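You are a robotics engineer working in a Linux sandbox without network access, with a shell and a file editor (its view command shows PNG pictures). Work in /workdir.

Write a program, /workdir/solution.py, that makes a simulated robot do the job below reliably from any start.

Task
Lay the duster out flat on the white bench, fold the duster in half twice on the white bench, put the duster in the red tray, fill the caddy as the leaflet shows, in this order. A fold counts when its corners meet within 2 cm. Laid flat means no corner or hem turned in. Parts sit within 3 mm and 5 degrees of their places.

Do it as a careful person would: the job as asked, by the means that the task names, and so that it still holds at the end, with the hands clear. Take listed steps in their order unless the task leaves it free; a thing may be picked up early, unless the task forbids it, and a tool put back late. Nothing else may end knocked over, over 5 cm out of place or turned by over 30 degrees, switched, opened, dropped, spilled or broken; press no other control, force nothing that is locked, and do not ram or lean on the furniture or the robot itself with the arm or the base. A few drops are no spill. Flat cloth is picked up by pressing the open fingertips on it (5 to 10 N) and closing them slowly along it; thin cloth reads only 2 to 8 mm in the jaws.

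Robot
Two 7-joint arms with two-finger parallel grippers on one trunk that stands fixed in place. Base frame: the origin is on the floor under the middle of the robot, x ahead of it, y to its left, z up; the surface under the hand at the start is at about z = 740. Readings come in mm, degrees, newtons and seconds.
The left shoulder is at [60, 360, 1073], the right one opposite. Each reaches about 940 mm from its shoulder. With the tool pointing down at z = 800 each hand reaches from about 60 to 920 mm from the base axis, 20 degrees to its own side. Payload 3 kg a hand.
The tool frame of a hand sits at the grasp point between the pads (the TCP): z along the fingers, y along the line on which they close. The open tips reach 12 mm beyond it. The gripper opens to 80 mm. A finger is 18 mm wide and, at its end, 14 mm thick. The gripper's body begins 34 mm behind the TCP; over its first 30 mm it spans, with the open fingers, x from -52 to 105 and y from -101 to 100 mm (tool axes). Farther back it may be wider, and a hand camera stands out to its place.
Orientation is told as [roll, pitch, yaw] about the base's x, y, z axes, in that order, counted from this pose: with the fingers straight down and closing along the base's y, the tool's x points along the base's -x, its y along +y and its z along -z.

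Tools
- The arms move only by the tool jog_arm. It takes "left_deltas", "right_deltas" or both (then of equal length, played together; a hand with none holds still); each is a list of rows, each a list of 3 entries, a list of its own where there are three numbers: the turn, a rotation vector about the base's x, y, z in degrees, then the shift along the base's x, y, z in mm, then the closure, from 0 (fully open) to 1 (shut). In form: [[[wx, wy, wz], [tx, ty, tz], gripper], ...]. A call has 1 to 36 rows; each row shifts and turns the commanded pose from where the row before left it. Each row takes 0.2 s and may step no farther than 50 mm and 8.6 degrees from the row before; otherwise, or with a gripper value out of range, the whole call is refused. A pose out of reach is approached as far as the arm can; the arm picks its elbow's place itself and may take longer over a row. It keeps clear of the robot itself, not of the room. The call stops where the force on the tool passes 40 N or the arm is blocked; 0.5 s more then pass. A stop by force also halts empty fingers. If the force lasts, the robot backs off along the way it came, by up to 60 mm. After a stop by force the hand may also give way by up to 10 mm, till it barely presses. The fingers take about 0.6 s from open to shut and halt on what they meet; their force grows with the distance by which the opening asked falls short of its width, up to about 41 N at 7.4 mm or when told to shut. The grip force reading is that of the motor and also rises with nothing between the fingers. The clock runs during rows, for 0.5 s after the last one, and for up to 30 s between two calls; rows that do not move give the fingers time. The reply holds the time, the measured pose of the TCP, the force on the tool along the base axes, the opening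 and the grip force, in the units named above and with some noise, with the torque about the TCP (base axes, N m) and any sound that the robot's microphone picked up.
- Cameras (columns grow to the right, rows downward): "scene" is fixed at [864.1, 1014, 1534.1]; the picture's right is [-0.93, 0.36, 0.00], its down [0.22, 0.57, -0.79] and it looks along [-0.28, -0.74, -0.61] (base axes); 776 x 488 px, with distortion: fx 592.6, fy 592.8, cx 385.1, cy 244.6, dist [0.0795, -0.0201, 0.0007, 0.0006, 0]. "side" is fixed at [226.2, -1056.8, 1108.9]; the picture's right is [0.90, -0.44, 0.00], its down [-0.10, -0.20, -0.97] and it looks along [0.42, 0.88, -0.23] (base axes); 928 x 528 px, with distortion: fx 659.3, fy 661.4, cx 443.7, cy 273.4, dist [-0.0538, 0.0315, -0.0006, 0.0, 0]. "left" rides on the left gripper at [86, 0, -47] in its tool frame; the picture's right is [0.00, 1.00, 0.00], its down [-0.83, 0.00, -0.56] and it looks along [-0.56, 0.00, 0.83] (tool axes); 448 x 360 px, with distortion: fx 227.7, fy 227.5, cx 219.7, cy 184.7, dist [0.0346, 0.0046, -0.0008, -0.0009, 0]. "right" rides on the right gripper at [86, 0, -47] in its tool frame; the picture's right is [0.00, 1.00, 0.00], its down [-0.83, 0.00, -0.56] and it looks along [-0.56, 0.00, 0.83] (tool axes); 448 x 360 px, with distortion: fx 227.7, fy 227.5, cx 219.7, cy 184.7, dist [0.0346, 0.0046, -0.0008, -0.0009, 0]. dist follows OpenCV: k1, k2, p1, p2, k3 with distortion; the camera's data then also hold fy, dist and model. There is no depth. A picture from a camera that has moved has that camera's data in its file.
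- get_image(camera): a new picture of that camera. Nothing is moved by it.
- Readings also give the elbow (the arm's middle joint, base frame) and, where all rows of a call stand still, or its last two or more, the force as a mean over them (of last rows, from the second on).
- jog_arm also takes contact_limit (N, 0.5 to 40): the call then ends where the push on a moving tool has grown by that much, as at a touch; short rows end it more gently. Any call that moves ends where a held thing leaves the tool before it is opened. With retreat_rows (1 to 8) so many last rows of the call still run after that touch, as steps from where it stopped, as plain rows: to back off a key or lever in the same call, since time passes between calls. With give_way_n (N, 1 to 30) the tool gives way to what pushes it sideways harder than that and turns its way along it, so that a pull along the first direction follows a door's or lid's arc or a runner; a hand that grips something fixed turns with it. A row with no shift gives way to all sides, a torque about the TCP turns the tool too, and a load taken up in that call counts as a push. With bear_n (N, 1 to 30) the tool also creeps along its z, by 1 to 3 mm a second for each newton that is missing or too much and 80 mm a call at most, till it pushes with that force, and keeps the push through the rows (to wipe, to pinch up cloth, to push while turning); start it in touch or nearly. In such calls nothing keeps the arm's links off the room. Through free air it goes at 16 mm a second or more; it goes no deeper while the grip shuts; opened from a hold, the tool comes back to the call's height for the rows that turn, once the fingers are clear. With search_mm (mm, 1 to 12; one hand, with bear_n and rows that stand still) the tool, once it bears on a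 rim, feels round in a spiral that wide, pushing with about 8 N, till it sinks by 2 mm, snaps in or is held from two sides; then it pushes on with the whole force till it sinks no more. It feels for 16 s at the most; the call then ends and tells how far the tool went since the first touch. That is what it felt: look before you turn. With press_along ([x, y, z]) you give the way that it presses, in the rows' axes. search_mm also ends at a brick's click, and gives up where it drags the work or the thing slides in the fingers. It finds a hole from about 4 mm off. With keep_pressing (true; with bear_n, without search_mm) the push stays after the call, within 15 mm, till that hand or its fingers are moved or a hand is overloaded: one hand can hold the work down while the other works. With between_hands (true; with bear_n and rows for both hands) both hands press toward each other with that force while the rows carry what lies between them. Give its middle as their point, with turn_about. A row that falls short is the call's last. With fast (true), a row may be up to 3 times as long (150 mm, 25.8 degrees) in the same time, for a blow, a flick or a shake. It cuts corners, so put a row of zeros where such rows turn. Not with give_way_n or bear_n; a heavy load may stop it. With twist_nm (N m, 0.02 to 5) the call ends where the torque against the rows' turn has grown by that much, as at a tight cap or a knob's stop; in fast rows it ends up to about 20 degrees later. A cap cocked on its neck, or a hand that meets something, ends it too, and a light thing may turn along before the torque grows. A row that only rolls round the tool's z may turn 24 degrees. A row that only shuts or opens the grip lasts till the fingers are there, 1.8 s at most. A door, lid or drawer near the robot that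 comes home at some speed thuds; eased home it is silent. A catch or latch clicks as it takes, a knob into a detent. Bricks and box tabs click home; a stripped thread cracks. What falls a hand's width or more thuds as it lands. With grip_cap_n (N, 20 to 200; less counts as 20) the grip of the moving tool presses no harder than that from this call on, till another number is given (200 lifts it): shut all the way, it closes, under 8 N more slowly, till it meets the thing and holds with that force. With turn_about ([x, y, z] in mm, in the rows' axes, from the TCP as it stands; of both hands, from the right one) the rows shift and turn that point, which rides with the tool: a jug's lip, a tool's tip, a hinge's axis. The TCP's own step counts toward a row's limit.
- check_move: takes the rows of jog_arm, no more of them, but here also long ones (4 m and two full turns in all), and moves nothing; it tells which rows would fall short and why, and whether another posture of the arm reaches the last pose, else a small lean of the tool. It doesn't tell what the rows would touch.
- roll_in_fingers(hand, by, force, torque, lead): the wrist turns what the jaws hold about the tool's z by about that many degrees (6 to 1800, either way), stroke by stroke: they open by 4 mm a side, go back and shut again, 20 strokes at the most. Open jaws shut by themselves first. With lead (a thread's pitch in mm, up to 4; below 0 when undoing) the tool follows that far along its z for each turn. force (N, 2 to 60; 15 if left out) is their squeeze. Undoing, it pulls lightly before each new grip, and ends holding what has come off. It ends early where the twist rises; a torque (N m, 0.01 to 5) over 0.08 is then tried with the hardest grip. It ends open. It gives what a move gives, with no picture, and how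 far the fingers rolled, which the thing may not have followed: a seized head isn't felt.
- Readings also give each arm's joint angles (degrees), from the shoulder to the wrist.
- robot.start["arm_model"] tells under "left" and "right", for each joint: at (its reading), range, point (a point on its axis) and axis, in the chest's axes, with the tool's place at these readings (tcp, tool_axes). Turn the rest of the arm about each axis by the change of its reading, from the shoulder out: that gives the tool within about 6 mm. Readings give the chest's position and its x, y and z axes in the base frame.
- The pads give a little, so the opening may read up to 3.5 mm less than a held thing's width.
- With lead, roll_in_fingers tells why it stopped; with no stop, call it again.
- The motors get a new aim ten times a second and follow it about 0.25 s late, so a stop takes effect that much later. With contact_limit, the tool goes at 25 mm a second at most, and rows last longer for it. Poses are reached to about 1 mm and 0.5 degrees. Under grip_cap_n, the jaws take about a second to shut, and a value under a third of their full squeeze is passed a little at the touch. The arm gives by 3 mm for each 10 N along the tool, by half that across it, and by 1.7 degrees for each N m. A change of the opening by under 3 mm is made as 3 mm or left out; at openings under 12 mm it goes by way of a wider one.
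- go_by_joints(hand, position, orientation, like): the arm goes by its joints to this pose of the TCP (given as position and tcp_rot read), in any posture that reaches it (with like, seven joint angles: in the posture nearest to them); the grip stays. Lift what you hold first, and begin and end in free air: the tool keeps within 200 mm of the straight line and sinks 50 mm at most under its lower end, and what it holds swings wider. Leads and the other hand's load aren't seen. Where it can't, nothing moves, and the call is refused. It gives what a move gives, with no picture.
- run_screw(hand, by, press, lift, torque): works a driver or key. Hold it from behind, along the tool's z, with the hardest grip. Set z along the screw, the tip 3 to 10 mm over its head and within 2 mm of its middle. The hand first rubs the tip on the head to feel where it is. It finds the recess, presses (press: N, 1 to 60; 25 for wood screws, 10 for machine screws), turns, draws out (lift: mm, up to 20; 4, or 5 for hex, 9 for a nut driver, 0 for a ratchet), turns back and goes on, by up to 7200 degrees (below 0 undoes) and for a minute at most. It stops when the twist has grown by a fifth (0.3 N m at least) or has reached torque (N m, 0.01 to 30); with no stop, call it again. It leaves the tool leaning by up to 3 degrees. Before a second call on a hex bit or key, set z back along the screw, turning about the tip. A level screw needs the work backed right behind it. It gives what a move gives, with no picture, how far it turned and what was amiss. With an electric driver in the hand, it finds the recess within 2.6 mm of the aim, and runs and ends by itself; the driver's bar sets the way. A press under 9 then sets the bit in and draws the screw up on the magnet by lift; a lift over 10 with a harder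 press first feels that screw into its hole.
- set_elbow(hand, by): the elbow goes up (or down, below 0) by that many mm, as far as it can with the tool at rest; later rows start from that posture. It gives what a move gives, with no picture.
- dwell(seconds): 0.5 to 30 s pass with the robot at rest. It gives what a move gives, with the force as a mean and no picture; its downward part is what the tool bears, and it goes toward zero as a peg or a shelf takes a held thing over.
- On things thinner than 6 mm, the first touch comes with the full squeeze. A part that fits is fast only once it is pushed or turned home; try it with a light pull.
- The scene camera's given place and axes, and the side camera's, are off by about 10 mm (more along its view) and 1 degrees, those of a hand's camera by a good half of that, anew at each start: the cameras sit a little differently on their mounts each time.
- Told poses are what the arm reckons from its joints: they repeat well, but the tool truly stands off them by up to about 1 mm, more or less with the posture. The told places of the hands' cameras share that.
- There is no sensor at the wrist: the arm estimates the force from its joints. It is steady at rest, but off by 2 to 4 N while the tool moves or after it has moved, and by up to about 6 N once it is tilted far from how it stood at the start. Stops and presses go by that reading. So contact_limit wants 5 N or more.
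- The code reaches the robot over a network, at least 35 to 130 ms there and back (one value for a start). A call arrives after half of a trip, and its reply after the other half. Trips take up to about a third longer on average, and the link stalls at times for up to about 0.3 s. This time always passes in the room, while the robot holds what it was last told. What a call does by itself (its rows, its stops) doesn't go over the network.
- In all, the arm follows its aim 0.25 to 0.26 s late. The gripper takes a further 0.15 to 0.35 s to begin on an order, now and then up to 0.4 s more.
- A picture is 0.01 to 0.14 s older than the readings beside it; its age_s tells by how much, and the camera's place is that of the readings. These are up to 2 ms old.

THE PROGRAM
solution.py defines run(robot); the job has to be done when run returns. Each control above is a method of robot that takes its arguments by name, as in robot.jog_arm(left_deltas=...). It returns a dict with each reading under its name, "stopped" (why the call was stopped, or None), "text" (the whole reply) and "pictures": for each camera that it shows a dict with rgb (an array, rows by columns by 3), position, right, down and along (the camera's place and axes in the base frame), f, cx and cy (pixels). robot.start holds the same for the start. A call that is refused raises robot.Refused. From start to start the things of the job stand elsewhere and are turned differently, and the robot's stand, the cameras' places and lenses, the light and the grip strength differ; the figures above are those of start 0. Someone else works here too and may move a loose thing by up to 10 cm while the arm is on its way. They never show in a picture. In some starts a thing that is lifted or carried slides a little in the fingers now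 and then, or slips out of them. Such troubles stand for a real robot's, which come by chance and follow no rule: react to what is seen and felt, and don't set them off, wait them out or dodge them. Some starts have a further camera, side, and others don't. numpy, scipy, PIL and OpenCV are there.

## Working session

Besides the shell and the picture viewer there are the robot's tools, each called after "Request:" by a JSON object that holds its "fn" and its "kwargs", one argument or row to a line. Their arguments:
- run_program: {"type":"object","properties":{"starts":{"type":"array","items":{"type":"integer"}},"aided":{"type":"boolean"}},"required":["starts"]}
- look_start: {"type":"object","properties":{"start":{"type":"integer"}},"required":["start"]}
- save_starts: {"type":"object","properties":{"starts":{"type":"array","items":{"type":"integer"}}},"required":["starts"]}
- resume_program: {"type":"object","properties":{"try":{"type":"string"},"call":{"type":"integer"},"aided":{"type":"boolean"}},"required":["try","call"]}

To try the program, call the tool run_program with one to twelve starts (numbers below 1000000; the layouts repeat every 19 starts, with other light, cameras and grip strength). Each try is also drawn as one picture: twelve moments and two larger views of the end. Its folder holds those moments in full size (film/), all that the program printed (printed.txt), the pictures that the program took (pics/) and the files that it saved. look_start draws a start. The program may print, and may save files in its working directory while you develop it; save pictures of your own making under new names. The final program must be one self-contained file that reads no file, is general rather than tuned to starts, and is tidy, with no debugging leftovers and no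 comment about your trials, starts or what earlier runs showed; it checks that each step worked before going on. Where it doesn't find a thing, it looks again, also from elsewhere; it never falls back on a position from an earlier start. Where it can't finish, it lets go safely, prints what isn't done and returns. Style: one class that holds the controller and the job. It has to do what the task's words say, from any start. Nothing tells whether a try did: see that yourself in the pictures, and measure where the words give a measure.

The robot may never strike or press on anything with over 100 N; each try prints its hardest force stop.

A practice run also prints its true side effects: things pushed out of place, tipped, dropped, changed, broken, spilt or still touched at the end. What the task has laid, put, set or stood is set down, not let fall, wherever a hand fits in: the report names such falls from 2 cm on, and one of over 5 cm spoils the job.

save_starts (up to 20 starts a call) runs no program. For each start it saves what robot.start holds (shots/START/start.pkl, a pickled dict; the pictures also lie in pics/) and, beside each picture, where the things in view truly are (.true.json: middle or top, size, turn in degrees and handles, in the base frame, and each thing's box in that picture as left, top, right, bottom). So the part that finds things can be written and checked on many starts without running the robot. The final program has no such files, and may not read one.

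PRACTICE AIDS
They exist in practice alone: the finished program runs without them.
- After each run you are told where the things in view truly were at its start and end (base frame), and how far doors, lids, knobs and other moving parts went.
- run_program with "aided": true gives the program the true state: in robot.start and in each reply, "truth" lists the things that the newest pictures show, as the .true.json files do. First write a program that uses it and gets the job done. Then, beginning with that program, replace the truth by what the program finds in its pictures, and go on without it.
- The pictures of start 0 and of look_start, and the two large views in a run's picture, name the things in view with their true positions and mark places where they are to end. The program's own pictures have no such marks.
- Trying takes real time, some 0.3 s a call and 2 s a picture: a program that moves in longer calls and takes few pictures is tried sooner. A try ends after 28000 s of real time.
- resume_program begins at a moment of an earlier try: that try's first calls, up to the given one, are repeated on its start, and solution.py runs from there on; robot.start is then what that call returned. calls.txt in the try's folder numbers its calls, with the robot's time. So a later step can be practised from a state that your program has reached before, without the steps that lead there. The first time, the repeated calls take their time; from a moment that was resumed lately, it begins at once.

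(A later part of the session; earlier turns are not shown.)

View /workdir/v/a.png

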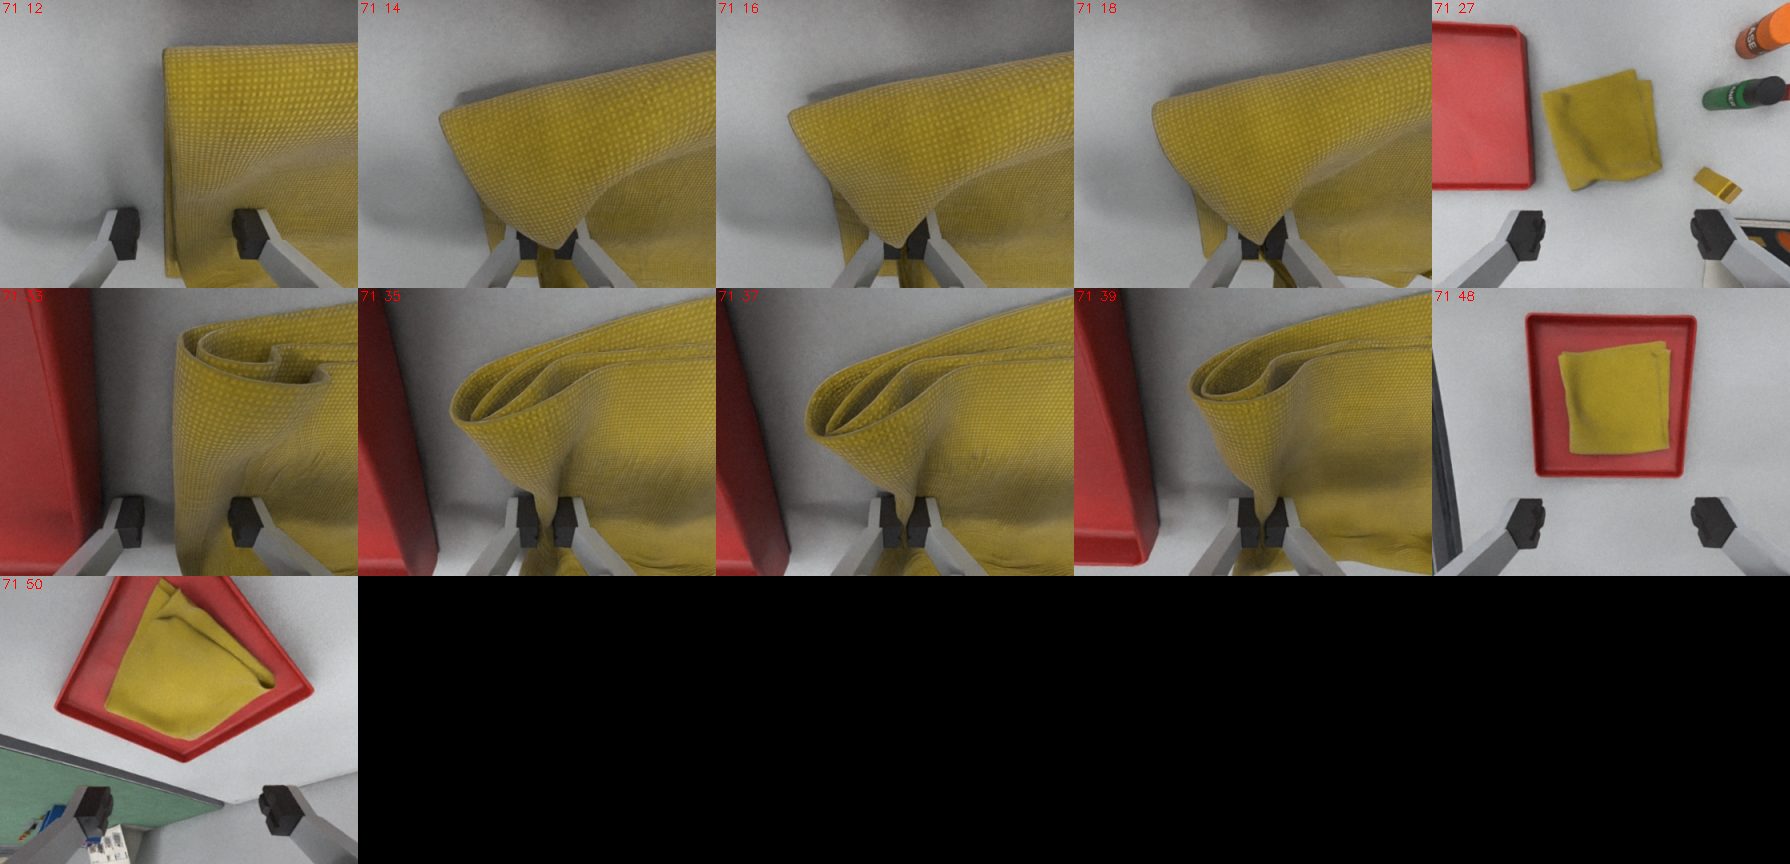

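```bash
cd /workdir
python3 f1.py '025_*' | cut -c1-170; python3 f2.py '025_*' | cut -c1-190
```

```text
02569 127 1 13 4 lean 10 | tilt 15.0 | 1.9/2.6 bottom moved [[-5, 1], [-7, 1]]
      over,in,up [[-3, -1, 17], [9, 12, 13]] max2d 15  ds 1 round 0 [ 2. -5.  0.  1.] [10.2  7.   5.   3. ] creases 2
      over,in,up [[4, -3, 6], [16, 15, 3]] max2d 22  ds 1 round 1 [ 3. -2.  4.  1.] [ 3.8 10.8  5.   3.8] creases 0
      over,in,up [[4, -4, 6], [17, 13, 1]] max2d 22  ds 1 round 9 [ 3. -2.  4.  1.] [ 3.7 10.5  4.7  3.5] creases 0
02570 109 1 13 4 lean 10 | tilt 15.0 | 1.8/1.8 bottom moved [[-5, -1], [3, 0]]
      over,in,up [[-2, 2, 3], [0, 3, 1]] max2d 3  folds 1 round 0 [-1. -3.  4. -1.] [4.4 4.3 3.2 3.9] creases 0
      over,in,up [[5, 4, 6], [-1, -1, 1]] max2d 6  folds 1 round 1 [-1. -3.  5.  0.] [2.2 1.9 2.5 3.9] creases 0
02570 414 1 13 7 lean 10 | tilt 15.0 | 2.5/2.5 bottom moved [[1, 0], [1, 0]]
      over,in,up [[1, 2, 12], [-2, 8, 7]] max2d 8  folds 1 round 0 [-2. -2.  3. -4.] [4.1 3.8 2.8 4.1] creases 0
      over,in,up [[5, 2, 2], [0, 4, 2]] max2d 5  folds 1 round 1 [-3. -2.  4. -2.] [3.5 1.7 2.8 3.7] creases 0
02571  99 1 13 4 lean 10 | tilt 15.0 | 2.1/1.8 bottom moved [[6, -3], [-8, -1]]
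      over,in,up [[-4, 8, 10], [4, -5, 5]] max2d 9  folds 1 round 0 [ 2. -2.  2. -1.] [4.  3.4 3.2 2.5] creases 0
      over,in,up [[1, 6, 6], [3, -4, 6]] max2d 6  folds 1 round 1 [ 4. -3.  2. -1.] [2.6 3.2 3.1 2. ] creases 0
02571 299 1 13 4 lean 10 | tilt 0.0  | 1.8/1.8 bottom moved [[7, -1], [-7, -2]]
      over,in,up [[-4, -2, 1], [2, 6, 6]] max2d 6  folds 1 round 0 [ 4. -1.  4. -1.] [7.2 2.5 2.3 2. ] creases 0
      over,in,up [[-3, -3, 1], [3, 6, 4]] max2d 7  folds 1 round 1 [ 6. -1.  3. -1.] [5.2 2.1 2.8 1.8] creases 0
02572 220 1 13 13 lean 10 | tilt 15.0 | 1.7/2.0 bottom moved [[-1, -1], [0, -1]]
      over,in,up [[-19, 10, 6], [8, 11, 0]] max2d 22  folds 1 round 0 [-4. -8. -2.  2.] [1.7 4.9 5.4 3.6] creases 28
      over,in,up [[-17, 3, 0], [16, 11, 0]] max2d 20  folds 1 round 1 [-1. -5.  3.  0.] [2.8 7.  4.3 3.7] creases 0
      over,in,up [[-15, 2, 0], [17, 9, 0]] max2d 19  folds 1 round 9 [ 1. -3.  3.  1.] [2.6 7.1 5.1 3.6] creases 0
02573 223 1 13 4 lean 10 | tilt 15.0 | 1.8/1.8 bottom moved [[2, -2], [-9, -3]]
      over,in,up [[-15, -8, 7], [-1, 8, -1]] max2d 17  folds 1 round 0 [ 5. -1. -2. -0.] [8.4 3.7 2.4 4.1] creases 0
      over,in,up [[-14, -8, 5], [-2, 8, 1]] max2d 16  folds 1 round 1 [ 5. -1.  2. -0.] [8.  2.6 3.5 4.5] creases 0
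      over,in,up [[-15, -10, 6], [-1, 8, 1]] max2d 18  folds 1 round 9 [-4. -1.  4.  2.] [7.6 1.9 2.8 4.9] creases 0
02574 200 1 13 4 lean 10 | tilt 15.0 | 1.9/1.9 bottom moved [[-15, 7], [-1, 7]]
      over,in,up [[-2, 8, 2], [14, 2, 9]] max2d 14  ds 1 round 0 [ -2.   6.   5. -10.] [6.9 2.9 5.7 4.5] creases 0
      over,in,up [[-3, 19, 2], [19, 3, 0]] max2d 19  folds 1 round 1 [-2.  3.  5. -2.] [9.1 2.6 5.5 4.3] creases 0
      over,in,up [[-3, 19, 2], [20, 2, 0]] max2d 20  ds 1 round 9 [-0.  2.  1. -0.] [11.   4.1  4.3  4.6] creases 0
02574 451 -1 13 4 lean 10 | tilt 15.0 | 1.9/1.9 bottom moved [[-11, 10], [-8, 2]]
      over,in,up [[13, 16, 0], [-9, -6, 3]] max2d 20  folds 1 round 0 [ 8. -1.  0. -2.] [4.1 3.6 3.5 7.7] creases 0
02575 210 -1 35 4 lean 20 | tilt 0 {' | 2.4/1.8 bottom moved [[-4, 2], [-2, -1]]
      over,in,up [[-14, 33, 12], [-15, -18, -6]] max2d 36  ds 1 round 0 [-1. -1.  9. -4.] [ 2.5  4.9 13.8  3.9] creases 0
      over,in,up [[-4, 26, 19], [-15, -17, -6]] max2d 27  s 1 round 1 [ 0. -0. 12. -3.] [ 3.   4.  13.3  3.7] creases 29
      over,in,up [[-3, 26, 19], [-16, -18, -4]] max2d 26  ds 1 round 9 [-1. -0. 11. -3.] [ 2.5  3.8 14.   4.2] creases 0
02575 422 -1 13 4 lean 10 | tilt 0.0  | 1.8/2.1 bottom moved [[3, 0], [2, -11]]
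      over,in,up [[-7, -7, -3], [-12, 18, 6]] max2d 22  folds 1 round 0 [ 3. -3. -1.  0.] [3.5 3.9 2.8 3.9] creases 0
      over,in,up [[-7, -8, -3], [-3, 9, 9]] max2d 11  folds 1 round 1 [ 2. -4.  1.  0.] [3.7 3.2 2.8 3.4] creases 0
02576 117 1 13 4 lean 10 | tilt 15.0 | 2.1/2.1 bottom moved [[-7, -1], [-8, -2]]
      over,in,up [[-5, 1, 4], [-6, 3, 2]] max2d 7  folds 1 round 0 [-1. -0. -0. -1.] [4.9 3.7 3.7 2.3] creases 0
      over,in,up [[-6, 0, 2], [-6, 4, 2]] max2d 7  folds 1 round 1 [-1. -1.  1. -1.] [2.7 2.5 4.2 2.3] creases 0
02577 148 1 13 4 lean 10 | tilt 0.0  | 2.0/2.0 bottom moved [[-4, -4], [-3, -3]]
      over,in,up [[-8, -12, 8], [17, 22, 0]] max2d 28  ds 1 round 0 [11. -1.  4. -1.] [ 2.7 12.6  4.1  2.8] creases 0
      over,in,up [[-7, -13, 6], [18, 21, 0]] max2d 28  ds 1 round 1 [13. -1.  4. -1.] [ 3.8 12.6  4.9  3.7] creases 0
      over,in,up [[-6, -13, 7], [20, 19, 0]] max2d 28  ds 1 round 9 [12. -1.  4. -1.] [ 3.5 11.7  4.9  2.9] creases 0
02577 277 1 13 7 lean 0 | tilt 0.0  | 2.0/1.5 bottom moved [[3, -1], [-9, -3]]
      over,in,up [[-21, -16, 1], [-3, 9, -2]] max2d 26  ound 0 [  0.   2.  -8. -14.] [11.5  3.4  3.   5.7] creases 552
      over,in,up [[-12, -16, 5], [-4, 11, -1]] max2d 20   1 round 1 [ 3.  1. -3. -7.] [10.6  1.7  2.6  4.3] creases 248
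      over,in,up [[-5, -17, 6], [-3, 12, -1]] max2d 18  s 1 round 9 [ 0.  0. -1. -3.] [11.4  1.1  2.4  2.4] creases 70
02578 128 1 13 4 lean 10 | tilt 15.0 | 2.0/1.7 bottom moved [[-2, -1], [-9, -1]]
      over,in,up [[-2, -2, 16], [9, 7, 3]] max2d 11  folds 1 round 0 [ 1. -2.  1. -4.] [4.6 5.3 3.6 2.8] creases 0
      over,in,up [[2, -2, 3], [6, 7, 2]] max2d 10  folds 1 round 1 [ 3. -1.  2. -3.] [4.5 4.2 3.8 2.3] creases 0
02578 430 1 13 4 lean 10 | tilt 15.0 | 2.0/2.4 bottom moved [[-13, 0], [-18, 0]]
      over,in,up [[8, 21, 10], [19, 0, 8]] max2d 23  folds 1 round 0 [-3. -0. -1. -5.] [9.7 2.5 4.6 4.3] creases 2
      over,in,up [[17, 14, 10], [21, 1, 0]] max2d 22  folds 1 round 1 [-1.  0.  2. -2.] [5.8 4.4 4.1 4.9] creases 0
      over,in,up [[17, 12, 10], [21, 3, 0]] max2d 21  folds 1 round 9 [ 0.  1.  1. -5.] [6.5 4.6 3.6 5.7] creases 0
02579 244 -1 13 4 lean 10 | tilt 0.0  | 2.0/2.0 bottom moved [[-8, 6], [-5, 2]]
      over,in,up [[-7, 17, 10], [5, 1, 2]] max2d 18  folds 1 round 0 [ 5. -3. -3. -4.] [4.3 3.6 2.1 4.5] creases 10
      over,in,up [[2, 7, 10], [6, 8, 0]] max2d 10  folds 1 round 1 [ 4. -3. -2. -1.] [2.7 2.9 3.3 3.1] creases 0
02579 465 -1 35 7 lean 10 | tilt 0.0  | 7.9/2.6 bottom moved [[2, 1], [0, 0]]
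      over,in,up [[0, -7, 16], [0, 18, 4]] max2d 18  s 1 round 0 [  4.  -2. -11.  -6.] [4.8 5.3 3.  5.8] creases 16
02580 173 1 13 4 lean 10 | tilt 15.0 | 2.4/2.4 bottom moved [[-4, -1], [2, 3]]
      over,in,up [[11, 9, 10], [-17, 3, 18]] max2d 18  folds 1 round 0 [ 1. -1.  4.  4.] [3.9 7.  3.8 4.7] creases 70
      over,in,up [[11, 7, 9], [-5, -2, 17]] max2d 13  folds 1 round 1 [3. 0. 4. 3.] [2.4 3.3 3.1 5.8] creases 0
      over,in,up [[11, 6, 8], [-5, -2, 17]] max2d 13  folds 1 round 9 [3. 0. 3. 2.] [2.3 2.9 3.3 5. ] creases 0
02580 323 1 13 4 lean 10 | tilt 15.0 | 1.8/1.8 bottom moved [[-6, -3], [-5, -3]]
      over,in,up [[-7, -3, 4], [2, 8, 0]] max2d 8  folds 1 round 0 [ 3. -3.  4.  0.] [6.1 2.9 2.8 2.5] creases 0
      over,in,up [[-6, -5, 3], [3, 6, 0]] max2d 8  folds 1 round 1 [ 5. -1.  4. -1.] [3.3 2.4 3.1 2.8] creases 0
02569 173 way 1 fold2 12 dip 2.0 tilt 0.0  | w 7.0   before [[-4, 4, 6], [-17, 13, 1]]
      L2,L3,L4 - L1 [[-6, 3, 2], [-2, 12, 7], [9, 13, 7]] 2d 18 3d 19  [ 5. -3.  3. -2.] [3.8 2.6 2.5 1.3] creases 21
      L2,L3,L4 - L1 [[-5, 3, 2], [-3, 11, 5], [9, 12, 5]] 2d 17 3d 17  [ 4. -3.  5. -2.] [2.3 3.6 2.6 2.1] creases 0
      L2,L3,L4 - L1 [[-5, 3, 2], [-3, 12, 6], [9, 12, 5]] 2d 17 3d 17  [ 2. -2.  5. -0.] [2.4 3.1 2.5 2. ] creases 0
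02569 229 way 1 draw_in 16 (250, 880) | w 3.5   before [[-5, 3, 2], [-3, 12, 6], [9, 12, 5]]
      L2,L3,L4 - L1 [[0, 4, 5], [8, 9, 11], [38, -8, 6]] 2d 40 3d 40  [ 3. -4. -2. -4.] [5.5 6.6 6.  4. ] creases 909
      L2,L3,L4 - L1 [[0, 4, 5], [8, 9, 11], [38, -8, 6]] 2d 40 3d 40  [ 3. -4. -1. -4.] [5.3 7.3 7.6 2.7] creases 1281
02570 141 way 1 fold2 12 dip 2.0 tilt 15.0 | w 3.0   before [[-5, -4, 6], [1, -1, 1]]
      L2,L3,L4 - L1 [[-5, -5, 4], [-7, -337, 2], [3, -337, 1]] 2d 337 3d 337  [-5. -6.  1.  2.] [2.2 3.2 6.5 3.7] creases 26
02570 155 way 1 fold2 15 dip 2.0 tilt 15.0 | w 4.6   before [[-5, -5, 4], [-10, 0, 1]]
      L2,L3,L4 - L1 [[-5, -6, 5], [-1, 5, 4], [4, -15, 8]] 2d 21 3d 21  [ 3. -1. -2. 10.] [1.6 2.7 2.5 5. ] creases 825
      L2,L3,L4 - L1 [[-5, -6, 4], [-1, 5, 3], [2, -14, 8]] 2d 19 3d 20  [ 3. -0. -2. 10.] [2.4 3.3 2.2 5. ] creases 895
02570 198 way 1 draw_in 16 (190, 820) | w 4.6   before [[-5, -6, 4], [-1, 5, 3], [2, -14, 8]]
      L2,L3,L4 - L1 [[-6, -8, 6], [3, -4, 5], [-6, -36, 7]] 2d 36 3d 37  [16. -8. -3.  2.] [7.3 5.7 2.2 1.7] creases 1459
      L2,L3,L4 - L1 [[-6, -8, 6], [3, -4, 5], [-6, -36, 7]] 2d 36 3d 37  [17. -8. -2.  3.] [7.3 5.6 1.8 1.9] creases 1474
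02570 450 way 1 fold2 16 dip 0.0 tilt 15.0 | w 7.6   before [[-5, -2, 2], [0, 4, 2]]
      L2,L3,L4 - L1 [[-5, -2, 0], [-2, -5, 14], [-2, -20, 27]] 2d 20 3d 34  [-1. -2. -1. -1.] [2.8 2.4 2.6 1.7] creases 104
      L2,L3,L4 - L1 [[-5, -1, 0], [-3, -5, 13], [-6, -10, 15]] 2d 12 3d 19  [-1. -2. -1. -1.] [2.6 4.8 2.4 2.3] creases 0
02571 134 way 1 fold2 16 dip 0.0 tilt 15.0 | w 2.6   before [[-1, -6, 6], [-3, -4, 6]]
      L2,L3,L4 - L1 [[-1, -7, 6], [25, -338, 7], [27, -332, 0]] 2d 339 3d 339  [-4. -8. -7.  3.] [ 3.5  8.5 10.7  4.3] creases 477
02571 151 way 1 fold2 19 dip 0.0 tilt 15.0 | w 2.6   before [[-1, -7, 6], [-2, -6, 7]]
      L2,L3,L4 - L1 [[-1, -8, 6], [30, -339, 6], [28, -328, 0]] 2d 340 3d 340  [ -2.  -7. -19.   4.] [ 3.5  7.8 10.9  4.1] creases 349
02571 163 way 1 fold2 22 dip 0.0 tilt 15.0 | w 3.4   before [[-1, -8, 6], [2, -11, 6]]
      L2,L3,L4 - L1 [[-1, -9, 6], [33, -341, 0], [26, -329, 0]] 2d 343 3d 343  [-7. -4. -7.  2.] [3.4 9.1 8.3 3.5] creases 796
02571 176 way 1 fold2 25 dip 0.0 tilt 15.0 | w 3.6   before [[-1, -9, 6], [7, -12, 0]]
      L2,L3,L4 - L1 [[-1, -10, 6], [37, -330, 2], [27, -316, 0]] 2d 332 3d 332  [-16.  -4. -23.   2.] [ 3.8 10.5 10.4  2.6] creases 1697
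02571 329 way 1 fold2 16 dip 0.0 tilt 0.0  | w 7.0   before [[3, 3, 1], [-3, 6, 4]]
      L2,L3,L4 - L1 [[2, 5, 1], [1, 13, 4], [57, -41, 32]] 2d 78 3d 83  [-5.  5.  6.  3.] [1.6 1.6 1.6 1.8] creases 700
      L2,L3,L4 - L1 [[2, 4, 1], [1, 12, 3], [66, -45, 7]] 2d 86 3d 87  [-4.  6.  6.  3.] [1.7 1.3 1.9 1.5] creases 304
02572 272 way 1 fold2 12 dip 2.0 tilt 0.0  | w 7.6   before [[15, -2, 0], [-17, 9, 0]]
      L2,L3,L4 - L1 [[14, 3, -1], [4, 11, 14], [22, 9, 21]] 2d 24 3d 32  [ 10.   1. -11.   1.] [5.1 3.9 1.8 5.7] creases 530
      L2,L3,L4 - L1 [[14, 4, -1], [2, 13, 9], [17, 11, 10]] 2d 20 3d 23  [ 6.  2.  6. -1.] [1.2 4.2 2.1 5.4] creases 0
      L2,L3,L4 - L1 [[13, 5, -1], [1, 13, 9], [15, 12, 10]] 2d 19 3d 22  [ 5.  3.  6. -0.] [1.3 3.3 2.1 5.9] creases 0
02572 319 way 1 draw_in 16 (250, 850) | w 3.3   before [[13, 5, -1], [1, 13, 9], [15, 12, 10]]
      L2,L3,L4 - L1 [[12, -1, 0], [6, 0, 13], [20, -11, 11]] 2d 23 3d 25  [ 2. -5. -1. -2.] [1.5 3.5 2.8 2. ] creases 503
      L2,L3,L4 - L1 [[10, 0, 1], [-3, 0, 12], [12, -11, 11]] 2d 19 3d 20  [ 3. -8. -1.  5.] [2.  3.8 4.4 5. ] creases 719
02573 266 way 1 fold2 12 dip 0.0 tilt 0.0  | w 5.1   before [[15, 9, 6], [1, 8, 1]]
      L2,L3,L4 - L1 [[15, 9, 2], [8, 16, 4], [9, 10, 10]] 2d 18 3d 18  [ 5.  4.  5. -3.] [5.3 2.4 1.7 2.2] creases 22
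      L2,L3,L4 - L1 [[15, 9, 1], [7, 16, 3], [8, 11, 7]] 2d 17 3d 18  [ 5.  5.  4. -4.] [4.3 3.  2.3 3.1] creases 20
02573 311 way 1 draw_in 8 (190, 820) | w 3.6   before [[15, 9, 1], [7, 16, 3], [8, 11, 7]]
      L2,L3,L4 - L1 [[12, 0, 4], [5, 0, 6], [-9, -22, 7]] 2d 30 3d 31  [ 6. -2. -2.  5.] [9.  2.6 2.  2.9] creases 313
      L2,L3,L4 - L1 [[12, 0, 3], [3, 2, 6], [-13, -18, 6]] 2d 31 3d 31  [ 5. -1. -0. 10.] [13.5  1.5  2.1  3. ] creases 442
02574 254 way 1 fold2 16 dip 2.0 tilt 15.0 | w 6.2   before [[2, -19, 2], [-20, 3, 0]]
      L2,L3,L4 - L1 [[3, -19, 2], [-13, 0, 18], [25, -26, 30]] 2d 46 3d 48  [ 2.  1.  2. -0.] [1.8 3.6 5.4 1.7] creases 103
      L2,L3,L4 - L1 [[1, -20, 1], [-15, 0, 7], [23, -24, 18]] 2d 45 3d 46  [ 3. -0.  3.  1.] [2.1 3.6 5.1 2.1] creases 17
02575 260 way -1 fold2 12 dip 0.0 tilt 15.0 | w 2.4   before [[-4, -26, 19], [-16, -17, -4]]
      L2,L3,L4 - L1 [[-4, -25, 19], [-16, -346, 2], [6, -325, 8]] 2d 346 3d 346  [ 0. -0.  4. -2.] [ 3.5  5.9 13.2  4.3] creases 3
02575 456 way -1 fold2 12 dip 0.0 tilt 15.0 | w 5.4   before [[-7, 8, -3], [-3, 9, 9]]
      L2,L3,L4 - L1 [[-9, 6, -3], [-3, 9, -2], [-5, 8, 7]] 2d 11 3d 12  [ 4.  1. -4.  3.] [1.6 2.1 2.6 3.5] creases 30
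02576 153 way 1 fold2 16 dip 2.0 tilt 0.0  | w 6.5   before [[6, 0, 2], [6, 4, 2]]
      L2,L3,L4 - L1 [[6, 1, 2], [9, 10, 6], [4, 3, 12]] 2d 13 3d 15  [ 4.  2. -3.  8.] [2.  2.7 3.2 6. ] creases 0
      L2,L3,L4 - L1 [[5, 0, 2], [9, 9, 5], [2, 5, 8]] 2d 13 3d 14  [ 3.  2. -3.  8.] [2.2 2.7 3.  4.1] creases 0
02576 197 way 1 draw_in 8 (250, 850) | w 8.3   before [[5, 0, 2], [9, 9, 5], [2, 5, 8]]
      L2,L3,L4 - L1 [[6, 1, 1], [10, 5, 6], [-7, -12, 5]] 2d 24 3d 24  [ 6. -1. -1. -1.] [9.8 2.  3.1 3.8] creases 952
      L2,L3,L4 - L1 [[5, 3, 2], [7, 9, 5], [-11, -9, 1]] 2d 25 3d 26  [ 9. -2.  1.  4.] [13.4  2.1  1.8  6.1] creases 164
02577 331 way 1 fold2 16 dip 0.0 tilt 0.0  | w 2.9   before [[4, 17, 6], [2, 12, -1]]
      L2,L3,L4 - L1 [[6, 15, 8], [29, -312, 5], [31, -322, 0]] 2d 338 3d 338  [-8. -1.  4. -2.] [10.7  5.8  7.8  3. ] creases 188
02577 347 way 1 fold2 19 dip 0.0 tilt 0.0  | w 2.9   before [[6, 15, 8], [-2, 10, 5]]
      L2,L3,L4 - L1 [[5, 13, 9], [31, -314, 5], [31, -321, 0]] 2d 335 3d 335  [-8. -2.  4. -1.] [10.8  4.4  9.3  4.2] creases 37
02577 360 way 1 fold2 22 dip 0.0 tilt 0.0  | w 2.9   before [[5, 13, 9], [0, 7, 5]]
      L2,L3,L4 - L1 [[5, 12, 9], [32, -313, 5], [33, -321, 0]] 2d 334 3d 334  [-11.  -2.  -0.  -1.] [11.   5.3  9.   3.4] creases 180
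02577 373 way 1 fold2 25 dip 0.0 tilt 0.0  | w 2.9   before [[5, 12, 9], [-1, 8, 5]]
      L2,L3,L4 - L1 [[5, 13, 9], [34, -311, 5], [35, -319, 0]] 2d 333 3d 333  [-14.  -3.  -5.   1.] [11.5  6.7  9.4  3.9] creases 411
02578 162 way 1 fold2 16 dip 0.0 tilt 15.0 | w 6.8   before [[-2, 2, 3], [-7, 7, 2]]
      L2,L3,L4 - L1 [[-2, 1, 2], [1, 5, 10], [6, -2, 12]] 2d 9 3d 14  [ 5. -3. -2. -3.] [1.7 1.7 2.2 1.7] creases 0
      L2,L3,L4 - L1 [[-3, 1, 2], [0, 5, 6], [1, 2, 9]] 2d 5 3d 9  [ 5. -1. -2. -3.] [3.3 1.5 2.5 1.8] creases 0
02578 207 way 1 draw_in 8 (250, 850) | w 2.4   before [[-3, 1, 2], [0, 5, 6], [1, 2, 9]]
      L2,L3,L4 - L1 [[-1, -1, 3], [5, -9, 6], [-4, -23, 10]] 2d 23 3d 25  [  7. -14.  -4.   3.] [5.7 3.2 3.5 7.3] creases 428
      L2,L3,L4 - L1 [[-1, -1, 3], [5, -9, 6], [-4, -23, 10]] 2d 23 3d 25  [  7. -14.  -2.   3.] [6.2 2.9 2.4 7.8] creases 582
02578 224 way 1 draw_in 16 (250, 850) | w 3.7   before [[-1, -1, 3], [5, -9, 6], [-4, -23, 10]]
      L2,L3,L4 - L1 [[-7, -4, 1], [-6, -17, 4], [-20, -36, 7]] 2d 41 3d 42  [ 9. -8. -3.  3.] [11.9 12.1 11.3  2.4] creases 2097
      L2,L3,L4 - L1 [[-7, -4, 1], [-6, -17, 4], [-20, -36, 7]] 2d 41 3d 42  [10. -8. -3.  3.] [12.2 12.2 10.1  2.1] creases 2155
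02579 278 way -1 fold2 12 dip 0.0 tilt 0.0  | w 6.9   before [[2, -7, 10], [6, 8, 0]]
      L2,L3,L4 - L1 [[4, -5, 8], [6, 5, 15], [-72, -77, 16]] 2d 113 3d 113  [ 1.  1. -2.  4.] [2.5 2.9 2.8 3.6] creases 784
      L2,L3,L4 - L1 [[5, -4, 5], [8, 7, 10], [-74, -82, 17]] 2d 121 3d 121  [ 2. -0. -2.  3.] [2.4 3.1 2.8 3.2] creases 567
02580 219 way 1 fold2 12 dip 2.0 tilt 15.0 | w 3.8   before [[-11, -6, 8], [5, -2, 17]]
      L2,L3,L4 - L1 [[-11, -6, 9], [60, -51, 2], [4, -29, 4]] 2d 84 3d 84  [ 1. -5.  3.  5.] [8.1 3.9 3.8 1.6] creases 282
      L2,L3,L4 - L1 [[-12, -5, 3], [60, -51, 2], [-6, -19, 3]] 2d 85 3d 85  [ 0. -3.  3.  5.] [7.1 4.2 2.9 1.7] creases 104
02580 355 way 1 fold2 12 dip 0.0 tilt 0.0  | w 7.3   before [[6, 5, 3], [-3, 6, 0]]
      L2,L3,L4 - L1 [[5, 4, 1], [3, 19, 11], [4, 12, 19]] 2d 19 3d 23  [ 9.  5.  6. -4.] [2.1 2.  2.1 2.1] creases 0
      L2,L3,L4 - L1 [[5, 4, 1], [3, 19, 9], [3, 16, 13]] 2d 19 3d 21  [ 9.  5.  5. -4.] [2.  2.  1.6 1.8] creases 0
      L2,L3,L4 - L1 [[4, 4, 1], [2, 20, 8], [2, 16, 12]] 2d 20 3d 22  [ 6.  5.  6. -4.] [1.5 2.1 1.5 1.6] creases 0
02580 411 way 1 draw_in 16 (190, 820) | w 3.5   before [[4, 4, 1], [2, 20, 8], [2, 16, 12]]
      L2,L3,L4 - L1 [[4, 1, 1], [4, 3, 13], [-6, -18, 13]] 2d 23 3d 25  [ 5. -5. -6.  7.] [8.6 3.9 3.8 1.3] creases 1031
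      L2,L3,L4 - L1 [[3, 2, 1], [2, 4, 13], [-10, -16, 13]] 2d 23 3d 25  [ 5. -4. -6. 10.] [10.2  3.8  3.4  1.7] creases 825
```

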